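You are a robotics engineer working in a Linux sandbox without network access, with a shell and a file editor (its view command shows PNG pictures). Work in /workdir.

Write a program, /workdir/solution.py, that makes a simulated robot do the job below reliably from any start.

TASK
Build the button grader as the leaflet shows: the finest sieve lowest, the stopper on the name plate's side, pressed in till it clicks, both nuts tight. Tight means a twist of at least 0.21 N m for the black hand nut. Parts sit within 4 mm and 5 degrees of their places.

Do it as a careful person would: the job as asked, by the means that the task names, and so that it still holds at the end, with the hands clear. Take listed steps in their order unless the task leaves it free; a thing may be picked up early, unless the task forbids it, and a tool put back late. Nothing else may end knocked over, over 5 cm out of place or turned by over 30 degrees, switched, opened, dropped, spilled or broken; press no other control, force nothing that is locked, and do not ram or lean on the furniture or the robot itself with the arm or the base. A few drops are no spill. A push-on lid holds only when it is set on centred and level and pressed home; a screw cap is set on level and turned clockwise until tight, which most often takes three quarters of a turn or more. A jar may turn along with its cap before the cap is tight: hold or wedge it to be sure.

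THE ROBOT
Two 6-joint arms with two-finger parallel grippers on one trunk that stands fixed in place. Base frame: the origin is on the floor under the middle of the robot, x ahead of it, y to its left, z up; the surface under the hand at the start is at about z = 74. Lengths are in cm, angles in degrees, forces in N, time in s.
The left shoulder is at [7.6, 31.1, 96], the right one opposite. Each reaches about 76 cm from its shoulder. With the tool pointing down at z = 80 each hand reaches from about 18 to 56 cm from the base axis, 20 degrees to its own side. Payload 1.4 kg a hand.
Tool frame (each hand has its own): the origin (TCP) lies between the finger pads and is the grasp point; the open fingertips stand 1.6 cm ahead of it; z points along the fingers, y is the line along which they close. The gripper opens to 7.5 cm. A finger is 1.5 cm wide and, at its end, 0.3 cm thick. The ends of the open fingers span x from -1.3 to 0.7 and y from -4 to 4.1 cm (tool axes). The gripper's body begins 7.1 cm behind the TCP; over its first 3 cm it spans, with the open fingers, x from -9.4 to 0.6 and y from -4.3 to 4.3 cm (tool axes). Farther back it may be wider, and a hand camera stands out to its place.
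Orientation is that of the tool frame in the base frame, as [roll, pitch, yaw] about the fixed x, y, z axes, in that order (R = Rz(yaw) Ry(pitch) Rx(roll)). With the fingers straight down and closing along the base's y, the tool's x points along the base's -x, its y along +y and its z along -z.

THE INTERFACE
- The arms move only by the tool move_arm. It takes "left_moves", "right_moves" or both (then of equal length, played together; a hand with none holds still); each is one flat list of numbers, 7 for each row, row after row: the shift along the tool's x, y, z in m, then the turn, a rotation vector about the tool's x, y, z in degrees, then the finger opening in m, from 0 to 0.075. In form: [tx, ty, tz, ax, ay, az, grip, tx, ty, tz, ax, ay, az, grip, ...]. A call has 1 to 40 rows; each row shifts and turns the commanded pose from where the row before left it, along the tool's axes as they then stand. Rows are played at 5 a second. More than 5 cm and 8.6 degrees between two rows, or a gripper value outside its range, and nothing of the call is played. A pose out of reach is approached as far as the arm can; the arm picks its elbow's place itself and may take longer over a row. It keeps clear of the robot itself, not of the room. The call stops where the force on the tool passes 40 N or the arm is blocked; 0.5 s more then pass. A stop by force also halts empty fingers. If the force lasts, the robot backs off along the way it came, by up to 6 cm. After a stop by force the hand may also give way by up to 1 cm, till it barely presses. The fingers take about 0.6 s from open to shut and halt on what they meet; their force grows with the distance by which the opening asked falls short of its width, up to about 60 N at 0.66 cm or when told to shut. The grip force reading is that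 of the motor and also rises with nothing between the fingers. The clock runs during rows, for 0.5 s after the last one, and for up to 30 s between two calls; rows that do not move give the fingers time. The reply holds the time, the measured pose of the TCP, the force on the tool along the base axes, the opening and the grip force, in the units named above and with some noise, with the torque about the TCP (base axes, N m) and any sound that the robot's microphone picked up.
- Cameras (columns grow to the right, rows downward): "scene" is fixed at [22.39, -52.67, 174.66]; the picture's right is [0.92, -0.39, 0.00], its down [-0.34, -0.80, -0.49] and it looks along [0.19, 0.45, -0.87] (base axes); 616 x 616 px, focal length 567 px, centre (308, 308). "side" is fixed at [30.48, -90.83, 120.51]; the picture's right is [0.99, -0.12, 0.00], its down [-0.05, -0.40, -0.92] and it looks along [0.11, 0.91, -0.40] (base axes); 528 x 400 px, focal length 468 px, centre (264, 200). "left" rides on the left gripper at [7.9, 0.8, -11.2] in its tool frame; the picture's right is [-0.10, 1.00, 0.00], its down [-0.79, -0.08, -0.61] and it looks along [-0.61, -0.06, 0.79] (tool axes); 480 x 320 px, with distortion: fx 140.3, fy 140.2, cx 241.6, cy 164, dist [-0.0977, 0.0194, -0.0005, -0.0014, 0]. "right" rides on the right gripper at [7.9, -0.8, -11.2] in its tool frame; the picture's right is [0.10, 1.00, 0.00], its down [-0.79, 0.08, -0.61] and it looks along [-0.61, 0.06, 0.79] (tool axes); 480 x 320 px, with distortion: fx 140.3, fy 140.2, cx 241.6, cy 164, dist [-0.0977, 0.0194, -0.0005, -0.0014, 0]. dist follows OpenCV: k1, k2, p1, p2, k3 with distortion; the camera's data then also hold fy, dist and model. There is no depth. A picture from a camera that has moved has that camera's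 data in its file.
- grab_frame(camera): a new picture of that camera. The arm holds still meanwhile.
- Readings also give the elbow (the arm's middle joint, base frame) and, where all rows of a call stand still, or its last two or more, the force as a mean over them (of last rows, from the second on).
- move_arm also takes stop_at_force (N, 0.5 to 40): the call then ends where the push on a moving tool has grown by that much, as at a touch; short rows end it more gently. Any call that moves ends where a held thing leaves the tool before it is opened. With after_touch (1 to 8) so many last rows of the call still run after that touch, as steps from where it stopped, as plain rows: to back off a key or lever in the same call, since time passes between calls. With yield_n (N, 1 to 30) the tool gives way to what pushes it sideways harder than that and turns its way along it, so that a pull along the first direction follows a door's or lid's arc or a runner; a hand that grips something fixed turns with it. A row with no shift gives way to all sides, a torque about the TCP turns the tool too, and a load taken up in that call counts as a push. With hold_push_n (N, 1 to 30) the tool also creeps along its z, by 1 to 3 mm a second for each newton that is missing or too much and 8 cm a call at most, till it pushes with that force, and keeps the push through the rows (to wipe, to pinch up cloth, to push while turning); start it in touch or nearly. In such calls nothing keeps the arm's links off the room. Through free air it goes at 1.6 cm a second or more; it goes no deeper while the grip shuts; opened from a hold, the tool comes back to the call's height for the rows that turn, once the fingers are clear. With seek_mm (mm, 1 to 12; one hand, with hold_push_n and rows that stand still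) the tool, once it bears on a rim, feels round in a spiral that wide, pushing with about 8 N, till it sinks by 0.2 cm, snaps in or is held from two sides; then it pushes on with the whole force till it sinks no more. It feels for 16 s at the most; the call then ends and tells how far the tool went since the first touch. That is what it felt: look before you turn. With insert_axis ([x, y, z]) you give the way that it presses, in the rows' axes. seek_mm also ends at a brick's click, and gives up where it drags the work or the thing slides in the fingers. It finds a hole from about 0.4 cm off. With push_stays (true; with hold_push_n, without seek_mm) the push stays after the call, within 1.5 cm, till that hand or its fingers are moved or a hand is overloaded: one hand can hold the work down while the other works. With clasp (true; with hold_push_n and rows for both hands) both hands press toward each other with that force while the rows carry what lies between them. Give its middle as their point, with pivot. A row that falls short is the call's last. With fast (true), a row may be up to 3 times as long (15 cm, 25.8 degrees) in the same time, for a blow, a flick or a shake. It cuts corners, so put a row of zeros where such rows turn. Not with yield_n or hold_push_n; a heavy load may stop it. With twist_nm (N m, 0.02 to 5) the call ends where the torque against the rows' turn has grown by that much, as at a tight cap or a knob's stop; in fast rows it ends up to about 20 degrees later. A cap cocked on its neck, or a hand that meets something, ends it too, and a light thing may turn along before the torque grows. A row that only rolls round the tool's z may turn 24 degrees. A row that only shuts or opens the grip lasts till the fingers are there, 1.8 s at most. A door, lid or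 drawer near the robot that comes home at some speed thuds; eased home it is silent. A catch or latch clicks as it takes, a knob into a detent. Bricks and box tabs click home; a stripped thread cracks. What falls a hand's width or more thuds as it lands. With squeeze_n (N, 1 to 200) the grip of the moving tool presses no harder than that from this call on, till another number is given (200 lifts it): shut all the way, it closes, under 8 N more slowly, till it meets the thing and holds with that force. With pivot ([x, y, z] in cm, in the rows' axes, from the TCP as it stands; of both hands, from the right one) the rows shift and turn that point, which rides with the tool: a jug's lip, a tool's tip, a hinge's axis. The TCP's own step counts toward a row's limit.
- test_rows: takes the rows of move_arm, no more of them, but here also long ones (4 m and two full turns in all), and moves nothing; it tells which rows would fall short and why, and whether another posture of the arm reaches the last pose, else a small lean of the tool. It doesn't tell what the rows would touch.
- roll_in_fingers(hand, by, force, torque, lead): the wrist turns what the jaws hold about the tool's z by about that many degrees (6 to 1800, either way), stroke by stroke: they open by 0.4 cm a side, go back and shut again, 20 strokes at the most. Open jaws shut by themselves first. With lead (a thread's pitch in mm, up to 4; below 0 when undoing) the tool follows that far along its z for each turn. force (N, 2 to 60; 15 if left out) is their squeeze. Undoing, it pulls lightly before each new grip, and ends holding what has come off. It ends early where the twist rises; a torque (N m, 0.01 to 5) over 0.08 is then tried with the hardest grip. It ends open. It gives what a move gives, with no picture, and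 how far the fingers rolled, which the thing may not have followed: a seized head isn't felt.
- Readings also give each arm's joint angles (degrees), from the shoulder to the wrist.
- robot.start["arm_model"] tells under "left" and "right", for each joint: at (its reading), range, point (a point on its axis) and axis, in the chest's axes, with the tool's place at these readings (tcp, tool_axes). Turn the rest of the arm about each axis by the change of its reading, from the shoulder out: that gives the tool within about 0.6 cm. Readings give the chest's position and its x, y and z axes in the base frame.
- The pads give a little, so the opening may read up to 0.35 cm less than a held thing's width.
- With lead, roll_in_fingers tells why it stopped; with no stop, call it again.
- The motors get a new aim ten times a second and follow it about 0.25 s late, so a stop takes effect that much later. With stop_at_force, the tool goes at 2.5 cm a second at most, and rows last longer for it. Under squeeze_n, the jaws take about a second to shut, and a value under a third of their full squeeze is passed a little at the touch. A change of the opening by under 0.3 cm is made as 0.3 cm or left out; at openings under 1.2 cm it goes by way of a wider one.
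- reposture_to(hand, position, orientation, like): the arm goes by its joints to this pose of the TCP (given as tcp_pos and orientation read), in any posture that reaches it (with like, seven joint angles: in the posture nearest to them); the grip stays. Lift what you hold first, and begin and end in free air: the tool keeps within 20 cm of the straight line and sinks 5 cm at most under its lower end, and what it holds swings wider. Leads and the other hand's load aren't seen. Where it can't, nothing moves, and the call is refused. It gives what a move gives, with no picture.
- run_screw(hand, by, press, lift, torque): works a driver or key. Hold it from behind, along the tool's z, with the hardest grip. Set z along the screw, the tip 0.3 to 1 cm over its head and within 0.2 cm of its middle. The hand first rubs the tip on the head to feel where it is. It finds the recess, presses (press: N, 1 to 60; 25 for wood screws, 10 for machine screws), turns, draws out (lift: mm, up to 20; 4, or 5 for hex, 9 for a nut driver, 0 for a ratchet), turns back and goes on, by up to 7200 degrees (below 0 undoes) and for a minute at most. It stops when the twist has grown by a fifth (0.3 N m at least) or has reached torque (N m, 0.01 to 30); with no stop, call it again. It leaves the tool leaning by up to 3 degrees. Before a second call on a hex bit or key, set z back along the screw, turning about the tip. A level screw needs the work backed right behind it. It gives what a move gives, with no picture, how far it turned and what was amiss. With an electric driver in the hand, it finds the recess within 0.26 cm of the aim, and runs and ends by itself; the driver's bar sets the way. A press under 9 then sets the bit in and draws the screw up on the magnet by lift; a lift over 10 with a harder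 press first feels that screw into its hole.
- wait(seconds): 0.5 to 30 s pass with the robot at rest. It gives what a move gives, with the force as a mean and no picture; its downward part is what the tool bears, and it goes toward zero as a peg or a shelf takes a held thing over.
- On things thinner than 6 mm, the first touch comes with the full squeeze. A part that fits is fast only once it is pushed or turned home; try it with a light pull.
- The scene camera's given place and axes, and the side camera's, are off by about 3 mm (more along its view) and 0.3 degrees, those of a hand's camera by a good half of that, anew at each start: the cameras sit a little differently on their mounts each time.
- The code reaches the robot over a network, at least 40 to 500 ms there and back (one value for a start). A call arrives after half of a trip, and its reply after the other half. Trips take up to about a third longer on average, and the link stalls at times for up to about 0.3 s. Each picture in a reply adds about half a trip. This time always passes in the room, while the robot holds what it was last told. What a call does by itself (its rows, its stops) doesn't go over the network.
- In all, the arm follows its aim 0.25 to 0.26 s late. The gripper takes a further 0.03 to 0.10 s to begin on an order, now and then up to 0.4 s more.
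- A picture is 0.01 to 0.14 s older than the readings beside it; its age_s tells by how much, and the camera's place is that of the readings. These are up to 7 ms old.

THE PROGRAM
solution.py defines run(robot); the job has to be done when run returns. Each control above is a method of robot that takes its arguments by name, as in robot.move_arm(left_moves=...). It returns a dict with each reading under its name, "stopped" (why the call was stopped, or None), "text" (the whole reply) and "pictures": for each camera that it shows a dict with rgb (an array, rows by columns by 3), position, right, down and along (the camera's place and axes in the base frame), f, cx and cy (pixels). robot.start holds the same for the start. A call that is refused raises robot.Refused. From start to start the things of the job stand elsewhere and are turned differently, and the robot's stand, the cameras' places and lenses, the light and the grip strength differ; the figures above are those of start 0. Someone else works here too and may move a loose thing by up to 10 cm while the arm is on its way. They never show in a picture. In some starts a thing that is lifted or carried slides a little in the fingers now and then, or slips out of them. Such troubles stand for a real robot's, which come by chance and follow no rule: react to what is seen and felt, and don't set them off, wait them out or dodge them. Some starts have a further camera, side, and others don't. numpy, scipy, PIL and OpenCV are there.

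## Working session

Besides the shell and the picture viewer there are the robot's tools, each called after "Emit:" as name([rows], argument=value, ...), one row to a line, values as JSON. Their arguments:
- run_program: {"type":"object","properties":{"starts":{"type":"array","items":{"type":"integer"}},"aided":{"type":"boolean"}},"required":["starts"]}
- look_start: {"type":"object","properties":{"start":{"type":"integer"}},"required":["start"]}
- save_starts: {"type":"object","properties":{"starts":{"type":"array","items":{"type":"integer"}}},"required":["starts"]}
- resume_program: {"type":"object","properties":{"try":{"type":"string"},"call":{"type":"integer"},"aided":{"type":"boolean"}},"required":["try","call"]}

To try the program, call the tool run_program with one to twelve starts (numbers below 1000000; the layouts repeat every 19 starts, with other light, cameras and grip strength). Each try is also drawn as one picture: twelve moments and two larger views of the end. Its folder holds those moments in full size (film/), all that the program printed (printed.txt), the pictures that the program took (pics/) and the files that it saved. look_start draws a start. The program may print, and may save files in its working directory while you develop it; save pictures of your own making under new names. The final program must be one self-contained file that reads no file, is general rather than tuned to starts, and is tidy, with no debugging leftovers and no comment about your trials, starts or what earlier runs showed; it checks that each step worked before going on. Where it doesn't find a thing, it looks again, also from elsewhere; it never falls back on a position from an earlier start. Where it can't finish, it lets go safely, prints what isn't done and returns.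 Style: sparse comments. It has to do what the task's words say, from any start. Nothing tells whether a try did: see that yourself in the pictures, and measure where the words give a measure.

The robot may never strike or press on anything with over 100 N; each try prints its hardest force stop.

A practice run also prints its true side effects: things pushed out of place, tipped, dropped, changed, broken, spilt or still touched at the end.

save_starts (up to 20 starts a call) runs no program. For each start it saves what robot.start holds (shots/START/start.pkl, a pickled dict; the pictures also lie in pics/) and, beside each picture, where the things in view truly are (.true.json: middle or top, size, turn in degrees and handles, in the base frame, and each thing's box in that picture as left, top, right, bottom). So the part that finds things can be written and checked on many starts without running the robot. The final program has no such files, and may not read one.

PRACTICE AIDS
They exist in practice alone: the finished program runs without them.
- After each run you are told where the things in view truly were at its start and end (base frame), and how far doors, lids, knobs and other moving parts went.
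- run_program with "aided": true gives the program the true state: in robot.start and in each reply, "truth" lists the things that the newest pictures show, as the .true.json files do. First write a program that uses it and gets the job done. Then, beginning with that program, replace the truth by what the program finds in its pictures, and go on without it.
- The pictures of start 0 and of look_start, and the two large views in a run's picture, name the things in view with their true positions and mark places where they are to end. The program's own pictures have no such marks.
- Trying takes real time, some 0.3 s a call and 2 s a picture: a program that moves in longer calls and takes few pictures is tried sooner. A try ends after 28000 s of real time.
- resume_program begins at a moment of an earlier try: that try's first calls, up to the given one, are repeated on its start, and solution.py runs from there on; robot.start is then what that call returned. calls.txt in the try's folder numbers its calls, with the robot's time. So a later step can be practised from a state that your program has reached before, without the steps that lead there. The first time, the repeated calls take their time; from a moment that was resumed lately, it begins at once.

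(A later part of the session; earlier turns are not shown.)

```bash
cd /workdir && cat src/d_vision.py src/e_find.py
```

```text
# ---------------------------------------------------------------- fitting shapes to pictures

OPPONENT = np.array([[1 / 3, 1 / 3, 1 / 3], [1.2, -1.2, 0], [-0.75, -0.75, 1.5]])


def tones(rgb):
    """Lightness, redness and blueness, in which a change of light is only a shift."""
    return np.log(np.maximum(rgb, 0) + 12.0) @ OPPONENT.T


def shade(paint, slope):
    return SIDE_TONE[paint] + (TOP_TONE - SIDE_TONE)[paint] * np.clip(slope, 0, 1)[..., None]


def likeness(tone, paint, slope=1.0):
    return np.exp(-0.5 * (((tone - shade(paint, np.asarray(slope))) / TONE_SPREAD[paint]) ** 2).sum(-1))


def camera_pose(picture):
    u, _, vt = np.linalg.svd(np.c_[picture["right"], picture["down"], picture["along"]])
    return pose(picture["position"], u @ vt)


class View:
    def __init__(self, picture, camera):
        self.camera, self.light = camera, np.zeros(3)
        self.rgb = np.asarray(picture["rgb"], np.float32)
        self.focal = np.array([picture["f"], picture.get("fy", picture["f"])])
        self.centre = np.array([picture["cx"], picture["cy"]]) - 0.5
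        self.dist = np.asarray(picture.get("dist", np.zeros(5)), float)

    def lens(self, Q):
        x = np.clip(Q[..., :2] / np.maximum(Q[..., 2:], 1e-3), -9, 9)
        a, b, k = x[..., :1], x[..., 1:], self.dist
        r = a * a + b * b
        skew = np.concatenate([2 * k[2] * a * b + k[3] * (r + 2 * a * a), k[2] * (r + 2 * b * b) + 2 * k[3] * a * b], -1)
        return (x * (1 + k[0] * r + k[1] * r * r + k[4] * r ** 3) + skew) * self.focal + self.centre

    def project(self, P):
        return self.lens(apply(inv(self.camera.W), P))

    def inside(self, uv):
        return ((uv > 3) & (uv < np.array(self.rgb.shape[1::-1]) - 4)).all(-1)

    def pixels(self, uv):
        uv = uv.astype(np.float32)
        return cv2.remap(self.rgb, uv[..., 0], uv[..., 1], cv2.INTER_CUBIC, borderMode=cv2.BORDER_REPLICATE)

    def sample(self, P):
        """The tones at a grid of points in the room, and which of them lie in the picture."""
        Q = apply(inv(self.camera.W), P)
        uv = self.lens(Q)
        return tones(self.pixels(uv)) - self.light, self.inside(uv) & (Q[..., 2] > 1.5)

    def bare_table(self, P, scene):
        eye = self.camera.W[:3, 3]
        return cast(eye, unit(P.reshape(-1, 3) - eye), scene)[1].reshape(P.shape[:-1]) == PAINT["table"]

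    def measure_light(self, scene):
        self.light = np.zeros(3)
        P = grid(np.arange(33.0, 63), np.arange(-48.0, 56), TABLE)
        tone, shown = self.sample(P)
        tone = tone[shown & self.bare_table(P, scene)]
        self.light = np.median(tone, 0) if len(tone) > 30 else np.median(tones(self.rgb[:100]), (0, 1))

    def prefers(self, scene, other, body):
        """By how much the colours round a body agree better with one scene than with another, and on how many pixels."""
        eye, middle, s = self.camera.W[:3, 3], apply(body.W, body.shape.middle), np.linspace(-1, 1, 60)
        P = middle + grid(s, s, 0) @ np.linalg.svd((middle - eye)[None])[2][::-1] * body.shape.radius
        tone, shown = self.sample(P)
        rays = unit(P[shown] - eye)
        (_, paint, slope), (_, paint2, slope2) = cast(eye, rays, scene), cast(eye, rays, other)
        gain = (likeness(tone[shown], paint, slope) - likeness(tone[shown], paint2, slope2))[paint != paint2]
        area = (self.focal[0] * body.shape.radius / 30 / norm(middle - eye)) ** 2
        return np.array([gain.sum(), len(gain)]) * area


def grid(xs, ys, z):
    return np.stack(np.broadcast_arrays(xs[:, None], ys[None], float(z)), -1)


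def cast(eye, rays, scene):
    """Distance, paint and upward slope of the face that each ray meets first."""
    depth = np.where(rays[:, 2] < -1e-3, (TABLE - eye[2]) / np.minimum(rays[:, 2], -1e-3), 1e4)
    paint, slope = np.zeros(len(rays), int), np.ones(len(rays))
    for body in scene:
        W, shape = body.W, body.shape
        origin, local = apply(inv(W), eye), rays @ W[:3, :3]
        middle = shape.middle - origin
        near = np.flatnonzero(middle @ middle - (local @ middle) ** 2 < shape.radius ** 2)
        for normals, offsets, own in shape.solids if len(near) else ():
            rate = local[near] @ normals.T + 1e-12
            crossing = (offsets - normals @ origin) / rate
            entries = np.where(rate < 0, crossing, -1e9)
            entry = entries.max(1)
            hit = (entry > 0) & (entry < depth[near]) & (entry < np.where(rate > 0, crossing, 1e9).min(1))
            k = near[hit]
            depth[k], paint[k], slope[k] = entry[hit], own, normals[entries[hit].argmax(1)] @ W[2, :3]
    return depth, paint, slope


class Edges:
    """Points on the edges of bodies that a view should show, and the like edges near them in its picture."""

    def __init__(self, view, bodies, scene, reach):
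        self.view, self.bodies = view, bodies
        lens = view.camera.W
        eye, found = lens[:3, 3], []
        for k, body in enumerate(bodies):
            shape, W = body.shape, body.W
            sight = apply(inv(W), eye) - shape.points
            a, b = (sight * shape.face_a).sum(1) > 0, (sight * shape.face_b).sum(1) > 0
            chosen = np.flatnonzero((a != b) | (a & b & ((shape.face_a * shape.face_b).sum(1) < 0.5)))
            local, step = shape.points[chosen], shape.steps[chosen] @ W[:3, :3].T
            P = apply(W, local)
            uv = view.project(P)
            run = view.project(P + 0.1 * step) - uv
            keep = view.inside(uv) & ((P - eye) @ lens[:3, 2] > 1.5) & (shape.rank[chosen] < norm(run) * 4)
            found.append(np.c_[np.full(len(P), k), local, P, step, uv, unit(run)[:, ::-1] * (-1, 1)][keep])
        owner, local, P, step, uv, across = np.split(np.vstack(found), (1, 4, 7, 10, 12), 1)
        side = unit(np.cross(P - eye, step))
        scale = ((view.project(P + 0.01 * side) - uv) * across).sum(1) / 0.01 + 1e-9
        half = 0.5 * side / scale[:, None]
        depth, paint, slope = (x.reshape(2, -1) for x in cast(eye, unit(np.vstack([P - half, P + half]) - eye), scene))
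        expected = shade(paint, slope)
        contrast, rod = expected[1] - expected[0], (paint == PAINT["rod"]).sum(0) == 1
        keep = (depth.min(0) > norm(P - eye) - 0.25 - 3 / np.abs(scale)) & ((norm(contrast) > 0.12) | rod) \
            & (paint != PAINT["robot"]).all(0)
        self.owner, self.local, self.uv, self.across = owner[keep, 0].astype(int), local[keep], uv[keep], across[keep]
        self.match = np.zeros(keep.sum())
        if keep.any():
            self.search(contrast[keep], SHINY[paint[:, keep]].any(0), rod[keep], reach)

    def search(self, contrast, shiny, rod, reach):
        s = np.arange(-reach - 2, reach + 2.01, 0.5)
        across = self.across[:, None]
        line, along = self.uv[:, None] + s[:, None] * across, across[..., ::-1] * (1, -1)
        profile = sum(self.view.pixels(line + k * along) for k in (-0.8, 0, 0.8)) / 3
        steep, tone, s = norm(profile[:, 4:-2] - profile[:, 2:-4]), tones(profile), s[4:-4]
        weight = np.where(shiny[:, None, None], (0.3, 1, 1), 1.0)
        seen, wanted = (tone[:, 7:-1] - tone[:, 1:-7]) * weight, contrast[:, None] * weight
        like = np.clip(((unit(seen) * unit(wanted)).sum(-1) - 0.35) / 0.45, 0, 1) \
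            * np.clip((norm(seen) / (norm(wanted) + 1e-6) - 0.12) / 0.33, 0, 1)
        before, here, after = steep[:, :-2], steep[:, 1:-1], steep[:, 2:]
        quality = np.where(rod[:, None], 0.6, like) * np.clip((here - 3) / 12, 0, 1) * ((here > before) & (here >= after))
        offset = s + 0.25 * np.clip((before - after) / np.minimum(before - 2 * here + after, -1e-6), -1, 1)
        best = np.argsort(-quality * (1 - 0.3 * np.abs(s) / reach), 1)[:, :3]
        self.offset, self.quality = np.take_along_axis(offset, best, 1), np.take_along_axis(quality, best, 1)

    def equations(self, spread):
        """For each body: normal equations for its motion against the camera."""
        if not len(self.owner):
            return
        W = np.array([body.W for body in self.bodies])[self.owner]
        P = np.einsum("nij,nj->ni", W[:, :3, :3], self.local) + W[:, :3, 3]
        uv = self.view.project(P[:, None] + 0.01 * np.eye(4)[:, 1:])
        x = ((uv - self.uv[:, None]) * self.across[:, None]).sum(-1)
        gradient, error = (x[:, 1:] - x[:, :1]) / 0.01, x[:, :1] - self.offset
        belief = self.quality * np.exp(-0.5 * (error / spread) ** 2)
        weight = self.quality * belief / (belief.sum(1, keepdims=True) + 0.25) / (1.6 * spread) ** 2
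        self.match = (np.minimum(2 * self.quality, 1) * np.exp(-0.5 * error ** 2)).max(1)
        rows = np.c_[gradient, np.cross(P, gradient)]
        for k in np.unique(self.owner):
            own = self.owner == k
            yield self.bodies[k], rows[own].T @ (rows * weight.sum(1)[:, None])[own], rows[own].T @ (weight * error).sum(1)[own]

    def support(self, body):
        """How many edge points of the body should show, and how many of them do."""
        own = self.owner == self.bodies.index(body)
        return np.array([own.sum(), self.match[own].sum()])


class Belief:
    """A Kalman filter over the places of all things and the errors of arms and cameras."""

    def __init__(self):
        self.slots, self.cov = {}, np.zeros((0, 0))

    def reset(self, body, sigma):
        if body not in self.slots:
            self.slots[body] = slice(len(self.cov), len(self.cov) + body.size)
            self.cov = np.pad(self.cov, (0, body.size))
        self.loosen(body, sigma, 0.0)

    def loosen(self, body, sigma, keep=1.0):
        k = self.slots[body]
        self.cov[k] *= keep
        self.cov[:, k] *= keep
        self.cov[k, k] += np.diag(np.square(sigma))

    def coupling(self, body, other, motions):
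        J = np.zeros((6, len(self.cov)))
        for sign, chain in ((1, body.chain()), (-1, other.chain() if other else ())):
            for link in chain:
                if link in self.slots:
                    if link not in motions:
                        motions[link] = link.motion()
                    J[:, self.slots[link]] += sign * motions[link]
        return J

    def doubt(self, body, other=None):
        """Standard deviations of a body's pose against another, in its own axes."""
        J = np.linalg.solve(body.motion(), self.coupling(body, other, {}))
        return np.sqrt(np.abs(np.diag(J @ self.cov @ J.T)))

    def shift(self, x):
        for body, k in self.slots.items():
            if np.abs(x[k]).max() > 1e-9:
                body.nudge(x[k])

    def fit(self, views, bodies, scene, reaches):
        """Moves everything till the edges of the bodies lie on those in the pictures; returns their support."""
        n = len(self.cov)
        moved, eye, slack = np.zeros(n), np.eye(n), np.diag(np.square([0.015] * 3 + [0.1] * 3))
        for reach in reaches:
            edges = [Edges(view, bodies, scene, reach) for view in views]
            for spread in np.geomspace(0.7 * reach, max(0.2 * reach, 0.5), 4):
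                H, g, motions = np.zeros((n, n)), np.zeros(n), {}
                for seen in edges:
                    for body, A, b in seen.equations(spread):
                        J = self.coupling(body, seen.view.camera, motions)
                        wanted, got = seen.support(body)
                        trust = 1.0 if reach > reaches[-1] else np.clip(got / wanted / 0.2 - 1, 0, 1)
                        soften = trust * np.linalg.inv(np.eye(6) + A @ motions[body] @ slack @ motions[body].T)
                        H, g = H + J.T @ soften @ A @ J, g + J.T @ soften @ b
                total = self.cov @ np.linalg.solve(eye + H @ self.cov, H @ moved - g)
                self.shift(total - moved)
                moved = total
        cov = np.linalg.solve(eye + self.cov @ H, self.cov)
        self.cov, self.edges = (cov + cov.T) / 2, edges
        return {body: sum(seen.support(body) for seen in edges) for body in bodies}


# ---------------------------------------------------------------- finding things

# Height of the top face, its paints, and the turn after which it looks the same.
LOOKS = dict({kind: (3.0, (kind,), 90) for kind in TRAYS}, white=(3.0, ("white", "floor"), 90),
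             base=(3.3, ("walnut", "frame"), 180), lid=(1.8, ("pine", "handle"), 180), bar=(1.2, ("bar",), 180),
             stopper=(2.1, ("orange",), 1), nut=(1.6, ("nut",), 1), buffer=(1.0, ("rubber",), 1))


@functools.lru_cache(None)
def stencils(kind, yaw, cell):
    """Seen from above: the weights of each paint of a thing, then of the table round it."""
    n = int((norm(SHAPES[kind].high[:2]) + 1.5) / cell)
    P, eye = grid(np.arange(-n, n + 1) * cell, np.arange(-n, n + 1) * cell, TABLE), np.array([0, 0, 3e3])
    paint = cast(eye, unit(P.reshape(-1, 3) - eye), [Body(flat(0, 0, TABLE, yaw), kind=kind)])[1].reshape(P.shape[:2])
    away = cv2.distanceTransform((paint == 0).astype(np.uint8), cv2.DIST_L2, 3) * cell
    masks = [paint == PAINT[name] for name in LOOKS[kind][1]] + [(away > 0.35) & (away < 1.25)]
    return np.float32([mask[::-1, ::-1] / mask.sum() for mask in masks])


def candidates(view, kind, others, count, level=TABLE):
    """Places where the colours of a picture are most like those of a kind of thing, best first."""
    height, paints, period = LOOKS[kind]
    cell = 0.45 if SHAPES[kind].radius > 3 else 0.3
    P = grid(np.arange(10, 92, cell), np.arange(-62, 82, cell), level + height)
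    tone, shown = view.sample(P)
    size = [fft.next_fast_len(n + 64, True) for n in shown.shape]
    maps = fft.rfft2(np.float32([likeness(tone, PAINT[name]) * shown for name in paints + ("table",)]).round(3), size)
    best, turn = np.zeros(shown.shape), np.zeros(shown.shape)
    for yaw in range(0, period, 6 if kind == "bar" else 10):
        weights = stencils(kind, yaw, cell)
        n = weights.shape[1] // 2
        *fills, margin = fft.irfft2(maps * fft.rfft2(weights, size), size)[:, n:n + P.shape[0], n:n + P.shape[1]]
        score = fills[0] * (0.5 + fills[-1] if len(fills) > 1 else 1) * (0.15 + margin)
        best, turn = np.maximum(best, score), np.where(score > best, yaw, turn)
    for body in others:
        best[(np.abs(apply(inv(body.W), P)[..., :2]) < body.shape.high[:2] + 0.5).all(-1)] = 0
    found = []
    while len(found) < count and best.max() > 0.06:
        k = np.unravel_index(best.argmax(), best.shape)
        found.append((best[k], flat(*P[k][:2], level, turn[k])))
        best[norm(P - P[k]) < 1 + SHAPES[kind].high[1]] = 0
    return found
```

```bash
cd /workdir && cat src/f_arm.py src/g_world.py
```

```text
# ---------------------------------------------------------------- an arm with soft, sticking joints

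STICKING = np.array([0.38, 0.7, 0.65, 0.45, 0.5, 0.45])
STIFFNESS = np.radians([80, 80, 80, 10, 10, 10])
BACKLASH = 0.18
WOBBLE = np.array([0.08] * 3 + [0.15] * 3)
STRIDE = np.array([2.6, 2.6, 2.2, 6.5, 5.0, 5.0])
ARM_BALLS = ((2, (0, 0, 0), 4.5), (2, (7, 0, 5.5), 4.0), (2, (13, 0, 6), 3.6), (2, (19, 0, 6), 3.6),
             (2, (24.5, 0, 6), 4.5), (3, (4, 0, 3.5), 4.0), (3, (7.4, 0, 3.5), 4.0), (4, (0, 0, 0), 4.0))


@functools.lru_cache(None)
def tool_balls(width):
    """Balls (x, y, z, radius) that fill the gripper and its camera."""
    balls = [(-4.4, 0, z, 3.4) for z in (-12, -15)] + [(0.5, 0, -12.5, 1.6), (3, 0, -13, 1.5), (5.5, 0, -13, 1.5)]
    balls += [(8.5, y, -12, 1.7) for y in (-0.8, 0.8)]
    balls += [(x, y, -8.5, 1.5) for x in (-8.1, -5.6, -3.2, -0.7) for y in (-2.9, -1, 1, 2.9)]
    for z, r in ((1.35, 0.25), (0.3, 0.35), (-1, 0.5), (-2.4, 0.7), (-4, 0.95), (-5.8, 1.15)):
        far = max(-1.3 - 1.2 * (1.6 - z), -9.4) + r
        balls += [(x, s * (width / 2 + r), z, r) for x in np.linspace(far, 0.7 - r, 2 + int(-far / 2)) for s in (1, -1)]
    return np.array(balls)


def read_pose(reply, name):
    return pose(reply[name + "_tcp_pos"], Rotation.from_euler("xyz", reply[name + "_orientation"], degrees=True).as_matrix())


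class Arm:
    def __init__(self, name, belief, start):
        self.name, self.belief, self.side = name, belief, 1 if name == "left" else -1
        self.origin = pose(np.round(start["chest position"]) + (6, 30 * self.side, 0))
        self.shoulder = Body(self.origin @ twist(np.array([0, 0, 0, 0, -0.8, 0])))
        self.linkage = Linkage(self.shoulder)
        self.hand = Body(parent=self.linkage)
        self.command = read_pose(start, name)
        self.camera = Body(inv(self.command) @ camera_pose(start["pictures"][name]), self.hand)
        belief.reset(self.shoulder, (1.2, 0.4, 0.3, 0.3, 0.6, 0.3))
        belief.reset(self.linkage, (0.4, 0.5, 0.7, 3, 2, 3, 0, 0.03, 0.03, 0.2, 0.4, 0))
        belief.reset(self.hand, WOBBLE)
        belief.reset(self.camera, [0.17] * 3 + [0.2] * 3)
        self.linkage.set(joint_angles(inv(self.origin) @ self.command))
        self.bias, self.pushing, self.grip, self.held = np.zeros(6), np.zeros(6), 7.5, None
        self.read(start)

    def read(self, reply, route=()):
        """Takes in a reply; the first joint's link trails its motor by a backlash."""
        before = self.linkage.q
        q = joint_angles(inv(self.origin) @ read_pose(reply, self.name))
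        turn = before[0]
        if len(route):
            turn = route[-1][0]
        q[0] = np.clip(turn, q[0] - BACKLASH, q[0] + BACKLASH)
        keep = np.exp(-norm(q - before) / 25)
        self.hand.T = twist(keep * untwist(self.hand.T))
        self.belief.loosen(self.hand, WOBBLE * np.sqrt(1 - keep ** 2), keep)
        self.linkage.set(q)
        self.width, self.torque = reply[self.name + "_gripper_width"], np.array(reply[self.name + "_torque"])
        self.hand.shape = gripper_shape(round(self.width, 1))

    @property
    def place(self):
        return coordinates(self.hand.W)

    @property
    def lag(self):
        """How far the joints stand behind their command."""
        return joint_angles(inv(self.origin) @ self.command) - self.linkage.q

    def rough_angles(self, T):
        return joint_angles(inv(self.shoulder.W) @ T @ inv(self.hand.T))

    def angles(self, T):
        """The joint readings at which the tool is truly at T."""
        return self.linkage.read_angles(self.rough_angles(T))

    def lead_for(self, push):
        """By how much the command must lead each joint for the tool to push down with so many newtons."""
        motion = self.linkage.motion()[:, :6]
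        rise = motion[2] + np.cross(motion[3:].T, self.hand.W[:3, 3])[:, 2]
        return -push * np.degrees(rise) / 100 / STIFFNESS

    def frames(self, q):
        return [self.shoulder.W @ frame for frame in link_frames(self.linkage.true_angles(q))]

    def balls(self, q, width, load=None):
        frames, tool = self.frames(q), tool_balls(round(width, 1))
        if load is not None:
            tool = np.vstack([tool, np.c_[load, np.zeros(len(load))]])
        links = np.stack([frames[k][..., :3, :] @ np.r_[centre, 1] for k, centre, _ in ARM_BALLS], -2)
        hand = np.einsum("...ij,nj->...ni", frames[-1][..., :3, :3], tool[:, :3]) + frames[-1][..., None, :3, 3]
        return np.concatenate([links, hand], -2), np.r_[[ball[2] for ball in ARM_BALLS], tool[:, 3]]

    def route(self, places, pace=1.0):
        """Joint angles, row by row, along straight legs through the places."""
        here, route = self.place, []
        for there in places:
            count = int(1.3 * norm((there - here) / STRIDE) / pace) + 1
            s = np.arange(1, count + 1) / count
            s -= 0.1 * np.sin(2 * np.pi * s) * (count > 3)
            route += list(self.angles(tool_poses(here + s[:, None] * (there - here))))
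            here = there
        return route

    def rows(self, route, extra=0.0):
        """Rows whose command leads each joint by as much as it sticks."""
        rows, last = [], self.linkage.q
        for q in route:
            self.pushing = np.clip(self.pushing + (q - last) / 0.06, -1, 1)
            aim = np.clip(q + self.bias + self.pushing * STICKING + extra, LOWEST - 1.5, HIGHEST + 1.5)
            target, last = self.origin @ link_frames(aim)[-1], q
            step = untwist(inv(self.command) @ target)
            for left in range(int(max(norm(step[:3]) / 4.5, norm(step[3:]) / 8)) + 1, 0, -1):
                step = untwist(inv(self.command) @ target) / left
                rows.append([*step[:3] / 100, *step[3:], self.grip / 100])
                self.command = self.command @ twist(step)
        return rows

    def learn(self, before):
        """After a move through free air: what the joints lag by, beyond their sticking."""
        moved = (np.abs(self.pushing) > 0.95) & ((self.linkage.q - before) * self.pushing > -0.03)
        self.bias += 0.6 * moved * np.clip(self.lag - self.pushing * STICKING - self.bias, -1.5, 1.5)


# ---------------------------------------------------------------- the room as the robot knows it

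FLAT = np.array([1, 1, 0.02, 0.1, 0.1, 3])
MAP_X, MAP_Y = np.arange(0.0, 100), np.arange(-70.0, 90)


class World:
    def __init__(self, robot):
        self.robot, self.belief, self.things, self.views = robot, Belief(), [], []
        self.arms = {name: Arm(name, self.belief, robot.start) for name in HANDS}
        self.cameras = {name: arm.camera for name, arm in self.arms.items()}
        for name, picture in robot.start["pictures"].items():
            if name not in self.cameras:
                self.cameras[name] = Body(camera_pose(picture))
                self.belief.reset(self.cameras[name], (0.4, 0.4, 0.7, 0.35, 0.35, 0.35))
        self.table = self.tall = None

    @property
    def scene(self):
        return self.things + [arm.hand for arm in self.arms.values()]

    def all(self, kind):
        return [thing for thing in self.things if thing.kind == kind]

    def other(self, arm):
        return self.arms["left" if arm.name == "right" else "right"]

    def hang(self, thing, parent, W, sigma):
        thing.parent, thing.T = parent, W if parent is None else inv(parent.W) @ W
        self.belief.reset(thing, sigma)

    def look(self, *names, pictures=None):
        """Takes pictures and fits all known things to them; returns the views and each thing's support."""
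        views = [View((pictures or self.robot.grab_frame(camera=name)["pictures"])[name], self.cameras[name])
                 for name in names]
        support = {}
        if self.things:
            doubt = max(self.belief.doubt(view.camera, self.things[0])[3:].max() for view in views)
            support = self.belief.fit(views, self.things, self.scene, (20, 12, 7, 4, 2.5) if doubt > 1.2 else (8, 4, 2.5))
        for name, view in zip(names, views):
            view.measure_light(self.scene)
            self.views.append((name, view, {arm: (arm.linkage.q, arm.hand.shape) for arm in self.arms.values()}))
        del self.views[:-20]
        return views, support

    def recall(self, count):
        """The last views, placed by what is now known of the arms, each with the grippers as they then stood."""
        recalled = []
        for name, view, postures in self.views[-count:]:
            hands = {arm.name: Body(arm.frames(q)[-1], shape=shape) for arm, (q, shape) in postures.items()}
            view = copy.copy(view)
            view.camera = Body(hands[name].W @ self.cameras[name].T if name in hands else self.cameras[name].W)
            recalled.append((view, list(hands.values())))
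        return recalled

    def judge(self, thing, views, still):
        """Fits a proposed thing to the views; the score is over 1 where edges and colours both agree."""
        own, edges, colours = Belief(), np.zeros(2), np.zeros(2)
        own.reset(thing, 2 * FLAT * (1, 1, 1, 1, 1, 2 * (thing.shape.radius > 3)))
        for k, (view, hands) in enumerate(views):
            own.loosen(thing, 0.15 * FLAT)
            edges += own.fit([view], [thing], still + hands + [thing], (4, 2.5) if k else (10, 6, 4, 2.5))[thing]
            colours += view.prefers(still + hands + [thing], still + hands, thing)
        return min(edges[1] / (edges[0] + 8) / 0.45, colours[0] / (colours[1] + 10) / 0.2)

    def turn_round(self, thing, views):
        """Settles which way round the name plate or the lid's hole is."""
        turned = Body(thing.W @ flat(0, 0, 0, 180), kind=thing.kind)
        still = [other for other in self.things if other is not thing and other.parent is None]
        gain, pixels = sum(view.prefers(still + hands + [turned], still + hands + [thing], thing) for view, hands in views)
        if gain > 0:
            self.hang(thing, None, turned.W, 0.2 * FLAT)
        return abs(gain) / (pixels + 10)

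    def search(self, kinds, count):
        """Looks for the missing things of these kinds in the last views."""
        views = self.recall(count)
        for kind in kinds:
            if len(self.all(kind)) == KIT[kind]:
                continue
            still = [thing for thing in self.things if thing.parent is None or thing.parent.kind == "base"]
            proposals = [(score, k, W) for k, (view, _) in enumerate(views) for score, W in candidates(view, kind, still, 3)]
            tried = []
            for _, k, W in sorted(proposals, key=lambda entry: -entry[0]):
                if len(tried) < 8 and all(norm(W[:3, 3] - thing.W[:3, 3]) > 2 or score < 1 for score, thing in tried):
                    thing = Body(W, kind=kind)
                    near = sorted(views, key=lambda entry: blur(entry[0], W) * (entry is not views[k]))[:4]
                    tried.append((self.judge(thing, near, still), thing))
                    if sum(score > 1.5 for score, _ in tried) == KIT[kind] - len(self.all(kind)):
                        break
            for score, thing in sorted(tried, key=lambda entry: -entry[0]):
                apart = all(norm(thing.W[:3, 3] - twin.W[:3, 3]) > 2 for twin in self.all(kind))
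                if score > 1 and apart and len(self.all(kind)) < KIT[kind]:
                    self.things.append(thing)
                    self.belief.reset(thing, FLAT * (1, 1, 1, 1, 1, thing.shape.radius > 3))
                    if kind in ("base", "lid"):
                        self.turn_round(thing, views)

    def map_table(self):
        """Where the bare table is, and how far each spot is from tall things behind the work."""
        P = grid(MAP_X, MAP_Y, TABLE)
        yes, no = np.zeros((2,) + P.shape[:2])
        for view, hands in self.recall(len(self.views)):
            tone, shown = view.sample(P)
            weight = shown * view.bare_table(P, self.things + hands) / norm(P - view.camera.W[:3, 3]) ** 2
            like = likeness(tone * (0.7, 1, 1), PAINT["table"]) > 0.25
            yes, no = yes + weight * like, no + weight * ~like
        table = yes > 0.6 * no
        for thing in self.things:
            table |= (np.abs(apply(inv(thing.W), P)[..., :2]) < thing.shape.high[:2] + 0.5).all(-1)
        foreign = cv2.morphologyEx(np.uint8(~table), cv2.MORPH_OPEN, np.ones((6, 6)))
        self.table = cv2.distanceTransform(1 - foreign, cv2.DIST_L2, 5) - 1
        self.tall = cv2.distanceTransform(1 - foreign * (P[..., 0] > 50), cv2.DIST_L2, 5) - 0.5


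def blur(view, W):
    """Centimetres to a pixel at a place; huge where the view does not hold it."""
    Q = apply(inv(view.camera.W), W[:3, 3])
    return norm(Q) / view.focal[0] if Q[2] > 2 and view.inside(view.lens(Q)) else 1e3


def lookup(chart, P):
    i, j = (np.clip(np.round(P[..., k] - axis[0]).astype(int), 0, len(axis) - 1) for k, axis in enumerate((MAP_X, MAP_Y)))
    return chart[i, j]
```

```bash
cd /workdir && cat src/h_plan.py src/i_moves.py
```

```text
# ---------------------------------------------------------------- planning

PLATFORM = (0, 16.8, 43, 0, 0, 85)
# Width of the place where a thing is held, and the opening that goes round it.
WIDTHS = dict({kind: (0.8, 2.8) for kind in TRAYS}, lid=(2.1, 4.2), bar=(2.2, 4.2), buffer=(2.15, 4.0),
              nut=(2.9, 4.8), stopper=(2.95, 4.8))
Grasp = collections.namedtuple("Grasp", "T family opening width cost")


def hold(x, y, tip, heading, tilt):
    """The tool pose whose pads meet the upright line at (x, y) and reach down to the height tip."""
    across = -0.3 + 0.016 * tilt
    drop = ((0.7 if tilt > 0 else -1.3) - across) * np.sin(np.radians(tilt))
    return tool_poses((x, y, tip + drop, heading, tilt, 0)) @ pose((-across, 0, -1.6))


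@functools.lru_cache(None)
def grasps(kind):
    """Ways to hold a thing; those of one family differ only by a turn that leaves the thing the same."""
    found, (width, opening) = [], WIDTHS[kind]
    for tilt in range(-15, 56 if kind in TRAYS else 46, 5):
        cost = (max(abs(tilt - 12) - 8, 0) / 14) ** 2
        if kind in TRAYS:
            for way, s, quarter in itertools.product((1, -1), (-3, -1.5, 0, 1.5), range(4)):
                T = flat(0, 0, 0, 90 * quarter) @ hold(s, 5.29 * way, max(1.25, 0.07 * tilt - 1.9), 0, tilt)
                found.append(Grasp(T, (tilt, way, s), opening, width, cost + 0.1 * s * s))
        elif kind == "lid":
            for way, s in itertools.product((0, 180), (-1.5, 0, 1.5)):
                found.append(Grasp(flat(0, 0, 0, way) @ hold(s, 0, 1.7, 0, tilt), (tilt, way, s), opening, width, cost + 0.1 * s * s))
            found += [Grasp(hold(0, 0, 1.7, way, tilt), (tilt, way), 7.5, 5.9, cost + 1) for way in (90, -90)]
        elif kind == "bar":
            for way, s in itertools.product((0, 180), (-4, -2, 0, 2)):
                found.append(Grasp(flat(0, 0, 0, way) @ hold(s, 0, 0.15, 0, tilt), (tilt, s), opening, width, cost + 0.08 * s * s))
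        else:
            tip = dict(buffer=0.15, nut=0.4, stopper=1.05)[kind]
            found += [Grasp(hold(0, 0, tip, heading, tilt), tilt, opening, width, cost) for heading in range(0, 360, 10)]
    return found


def load_points(kind, in_hand):
    shape = SHAPES[kind]
    return apply(in_hand, shape.points[shape.rank < 80 / len(shape.points)])


def shortfall(value, need, want):
    return np.where(value < need, np.inf, np.clip((want - value) / (want - need), 0, 1) ** 2)


def slack(q):
    return np.minimum(q - LOWEST, HIGHEST - q).min(-1)


class Planner:
    """Judges the poses of one arm among the things that stand round it."""

    def __init__(self, world, arm, things=None, neighbour=True):
        self.world, self.arm = world, arm
        things = [thing for thing in world.things if thing.parent is not arm.hand] if things is None else things
        blocks = [(np.eye(4), PLATFORM)] + [(thing.W, block) for thing in things for block in BLOCKS[thing.kind]]
        if neighbour:
            other = world.other(arm)
            centres, radii = other.balls(other.linkage.q, other.width)
            chosen = (radii > 3) | (np.arange(len(radii)) % 3 == 0)
            blocks += [(pose(c), (0, 0, 0, r + 0.7, -r - 0.5, r + 0.5)) for c, r in zip(centres[chosen], radii[chosen])]
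        self.frames = np.float32([inv(W @ pose((b[0], 0, (b[4] + b[5]) / 2))) for W, b in blocks])
        self.sizes = np.float32([(b[1], b[2], (b[5] - b[4]) / 2, b[3]) for _, b in blocks])

    def distances(self, P, chosen=slice(None)):
        frames, sizes = self.frames[chosen], self.sizes[chosen]
        local = (np.float32(P) @ frames[:, :3, :3].reshape(-1, 3).T).reshape(len(P), -1, 3) + frames[:, :3, 3]
        x, y, z = np.moveaxis(np.abs(local) - sizes[:, :3], -1, 0)
        side = np.hypot(np.maximum(x, 0), np.maximum(y, 0)) + np.minimum(np.maximum(x, y), 0) - sizes[:, 3]
        return np.hypot(np.maximum(side, 0), np.maximum(z, 0)) + np.minimum(np.maximum(side, z), 0)

    def room(self, q, width, load=None):
        """For each posture the least distance to things, to the table, and to what stands tall behind the work."""
        centres, radii = self.arm.balls(q, width, load)
        near = self.distances(centres[:, ::7].reshape(-1, 3)).min(0) < 11
        near[0] = True
        gaps = self.distances(centres.reshape(-1, 3), near).min(1).reshape(len(q), -1) - radii
        floor = (centres[..., 2] - radii - TABLE)
        tall = np.maximum(lookup(self.world.tall, centres) - radii, floor - 28) if self.world.tall is not None else floor + 9
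        return gaps.min(1), floor, tall.min(1)

    def pose_costs(self, width, *stages):
        """How awkward each of several short moves is; a stage holds one pose of each."""
        T = np.stack(stages, 1)
        cost = np.full(len(T), np.inf)
        usable = np.flatnonzero(slack(self.arm.rough_angles(T)).min(1) > -6)
        q = self.arm.angles(T[usable])
        cost[usable] = 6 * shortfall(slack(q).min(1), 0, 14) + np.square(q[:, 0, 4:] / (55, 100)).sum(1)
        q, usable = q[np.isfinite(cost[usable])], np.flatnonzero(np.isfinite(cost))
        for k in range(0, len(usable), 60):
            gap, floor, tall = self.room(q[k:k + 60].reshape(-1, 6), width)
            awkward = 8 * shortfall(gap, 0.15, 1.3) + 8 * shortfall(floor[:, :15].min(1), 0.3, 1.5) + 20 * shortfall(tall, -9, 2)
            cost[usable[k:k + 60]] += awkward.reshape(-1, len(stages)).max(1)
        return cost

    def path(self, goal, width, load=None):
        """Places to pass on a clear way to the goal, from a graph whose legs are checked when they are first wanted."""
        start, scale = self.arm.place, np.array([1, 1, 1, 5, 3, 2])

        def cost_of(places, need):
            q = self.arm.angles(tool_poses(places))
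            gap, floor, tall = self.room(q, width, load)
            gap = np.minimum(gap, floor.min(1))
            return 6 * shortfall(gap, need, 3.0) + shortfall(slack(q), spare, 6) + 30 * shortfall(tall, -9, 3), gap

        spare = min(0, slack(self.arm.linkage.q) - 1)
        ends = np.array([start, goal])
        need = np.minimum(cost_of(ends, -9)[1] - 0.15, 1.0)
        random = np.random.default_rng(0)
        share = random.uniform(-0.1, 1.1, (260, 1)) + random.normal(0, 0.2, (260, 6))
        nodes = start + share * (goal - start) + random.normal(0, 1, (260, 6)) * (8, 8, 5, 15, 0 if load is not None else 6, 0)
        nodes[:, 2] += 4
        nodes[:, 4:] = nodes[:, 4:] if load is None else (start + goal)[4:] / 2
        near = [end + (-back * np.cos(np.radians(end[3] * turn)), -back * np.sin(np.radians(end[3] * turn)), up, 0, 0, 0)
                for end in ends for up in (0, 3, 7, 13) for back, turn in ((0, 0), (6, 0), (13, 0), (6, 1), (13, 1))]
        nodes = np.vstack([near, nodes])
        nodes = np.vstack([ends, nodes[cost_of(nodes, 1.2)[0] < 3][:150]])
        lengths = norm((nodes[:, None] - nodes) / scale)
        costs, checked = lengths + 5, np.zeros(lengths.shape, bool)
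        for attempt in range(1200):
            total, previous = dijkstra(costs * np.where(checked, 1, 1.15 + attempt / 150), indices=1, return_predecessors=True)
            if np.isinf(total[0]):
                break
            way = [0]
            while way[-1] != 1:
                way.append(previous[way[-1]])
            legs = [leg for leg in zip(way, way[1:]) if not checked[leg]]
            if not legs:
                return nodes[way[1:]]
            for a, b in legs:
                places = np.linspace(nodes[a], nodes[b], int(lengths[a, b] / 1.2) + 3)
                least = np.min([0.3 * norm(places[:, :3] - end[:3]) + own for end, own in zip(ends, need)], 0)
                costs[a, b] = costs[b, a] = costs[a, b] + 1.2 * cost_of(places, np.minimum(least, 1.0))[0].sum()
                checked[a, b] = checked[b, a] = True
        raise Trouble(f"no clear way for the {self.arm.name} hand")

    def grasp_costs(self, kind, W, rise):
        """For each family of grasps its best member on a thing at W, with the cost."""
        options, best = grasps(kind), {}
        for opening in {grasp.opening for grasp in options}:
            some = [grasp for grasp in options if grasp.opening == opening]
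            T = W @ np.array([grasp.T for grasp in some])
            for grasp, cost in zip(some, self.pose_costs(opening, T, raised(T, rise))):
                if cost + grasp.cost < best.get(grasp.family, (np.inf,))[0]:
                    best[grasp.family] = (cost + grasp.cost, grasp)
        return best

    def stroke_costs(self, W, rise):
        """For each tilt the grasp from which a nut at W turns clockwise best, with the cost and the angle."""
        options, best = grasps("nut"), {}
        T = W @ np.array([grasp.T for grasp in options])
        costs = self.pose_costs(options[0].opening, T, raised(T, rise)).reshape(-1, 36)
        for steps in range(3, 12):
            worst = np.max([np.roll(costs, k, 1) for k in range(steps + 1)], 0).ravel()
            for grasp, cost in zip(options, worst + 10 * shortfall(steps, 2, 12)):
                if cost + grasp.cost < best.get(grasp.family, (np.inf,))[0]:
                    best[grasp.family] = (cost + grasp.cost, grasp, 10 * steps)
        return best

    def clear(self, kind, W):
        """Whether a thing at W would stand free on the table."""
        P = apply(W, SHAPES[kind].points[SHAPES[kind].points[:, 2] < 3.1][::3])
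        return self.distances(P).min() > 2.2 and lookup(self.world.table, P).min() > 2


# ---------------------------------------------------------------- moving

# Places of the left hand from which it surveys the table; the right hand's are mirrored.
SURVEY = ((24, 30, 101, 0, 6), (31, 11, 103, -35, 12), (40, 17, 103, -80, 22), (52, 27, 102, -5, 36),
          (40, 40, 101, 75, 16), (33, 50, 99, 15, 8))
REST = (24, 42, 100, 5, 8)


def mirrored(arm, place):
    return np.r_[place, 0] * (1, arm.side, 1, arm.side, 1, 1)


class Mover:
    def __init__(self, robot):
        self.robot, self.world = robot, World(robot)
        self.arms, self.belief = self.world.arms, self.world.belief

    def play(self, routes, free=True, extra=0.0, **options):
        """Plays each arm's route of joint angles; free says that the hands touch nothing."""
        before = {arm: arm.linkage.q for arm in routes}
        rows = {arm: arm.rows(route, extra) for arm, route in routes.items()}
        count = max(map(len, rows.values())) + 1
        for arm, own in rows.items():
            own += [[0] * 6 + [arm.grip / 100]] * (count - len(own))
        for k in range(0, count, 40):
            moves = {arm.name + "_moves": np.ravel(own[k:k + 40]).tolist() for arm, own in rows.items()}
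            reply = self.robot.move_arm(**moves, **options)
            if reply["stopped"]:
                break
        self.reply = reply
        for arm in self.arms.values():
            arm.read(reply, routes.get(arm, ()))
        for arm in routes:
            if reply["stopped"]:
                arm.command = read_pose(reply, arm.name)
                arm.bias, arm.pushing = np.zeros((2, 6))
            elif free and len(routes[arm]):
                arm.learn(before[arm])
        if reply["stopped"] and "twist_nm" not in options:
            raise Trouble(f"a move was stopped: {reply['stopped']}")

    def grip(self, arm, opening, squeeze=200):
        arm.grip = opening
        self.play({arm: []}, squeeze_n=squeeze)
        for _ in range(3):
            width = arm.width
            self.play({arm: []})
            if abs(arm.width - width) < 0.06:
                break

    def reach(self, arm, T, within=0.12, pace=0.6, free=True):
        """Goes straight to a pose near by and corrects till the tool is there."""
        self.slide(arm, T, pace, free)
        for _ in range(4):
            off = untwist(inv(arm.hand.W) @ T)
            if max(norm(off[:3]), norm(off[3:]) / 6) < within:
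                break
            self.play({arm: [arm.angles(T)]}, free)

    def travel(self, arm, T, opening=None):
        load = None if arm.held is None else load_points(arm.held.kind, arm.held.T)
        width = arm.width if opening is None else max(arm.width, opening)
        places = Planner(self.world, arm).path(coordinates(T), width, load)
        arm.grip = arm.grip if opening is None else opening
        self.play({arm: arm.route(places, 1.0 if load is None else 0.7)})

    def slide(self, arm, T, pace=0.4, free=True):
        self.play({arm: arm.route([coordinates(T)], pace)}, free)

    def rest(self, arm):
        if norm(arm.place - mirrored(arm, REST)) > 6:
            self.travel(arm, tool_poses(mirrored(arm, REST)))

    def survey(self):
        world = self.world
        large = [kind for kind in KIT if SHAPES[kind].radius > 3 and kind != "bar"]
        world.look("scene")
        world.search(large, 1)
        for arm in self.arms.values():
            clear = arm.place + (-2, 0, max(0, 101 - arm.place[2]), 0, 0, 0)
            self.play({arm: arm.route([clear, mirrored(arm, SURVEY[0])])})
        for arm in self.arms.values():
            for place in SURVEY:
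                self.play({arm: arm.route([mirrored(arm, place)])})
                world.look(arm.name)
                if len(world.things) < 3:
                    world.search(large, 1)
            self.play({arm: arm.route([mirrored(arm, REST)])})
        world.look("scene")
        world.search(KIT, 13)
        for thing in world.all("base") + world.all("lid"):
            world.turn_round(thing, world.recall(13))
        world.map_table()
```

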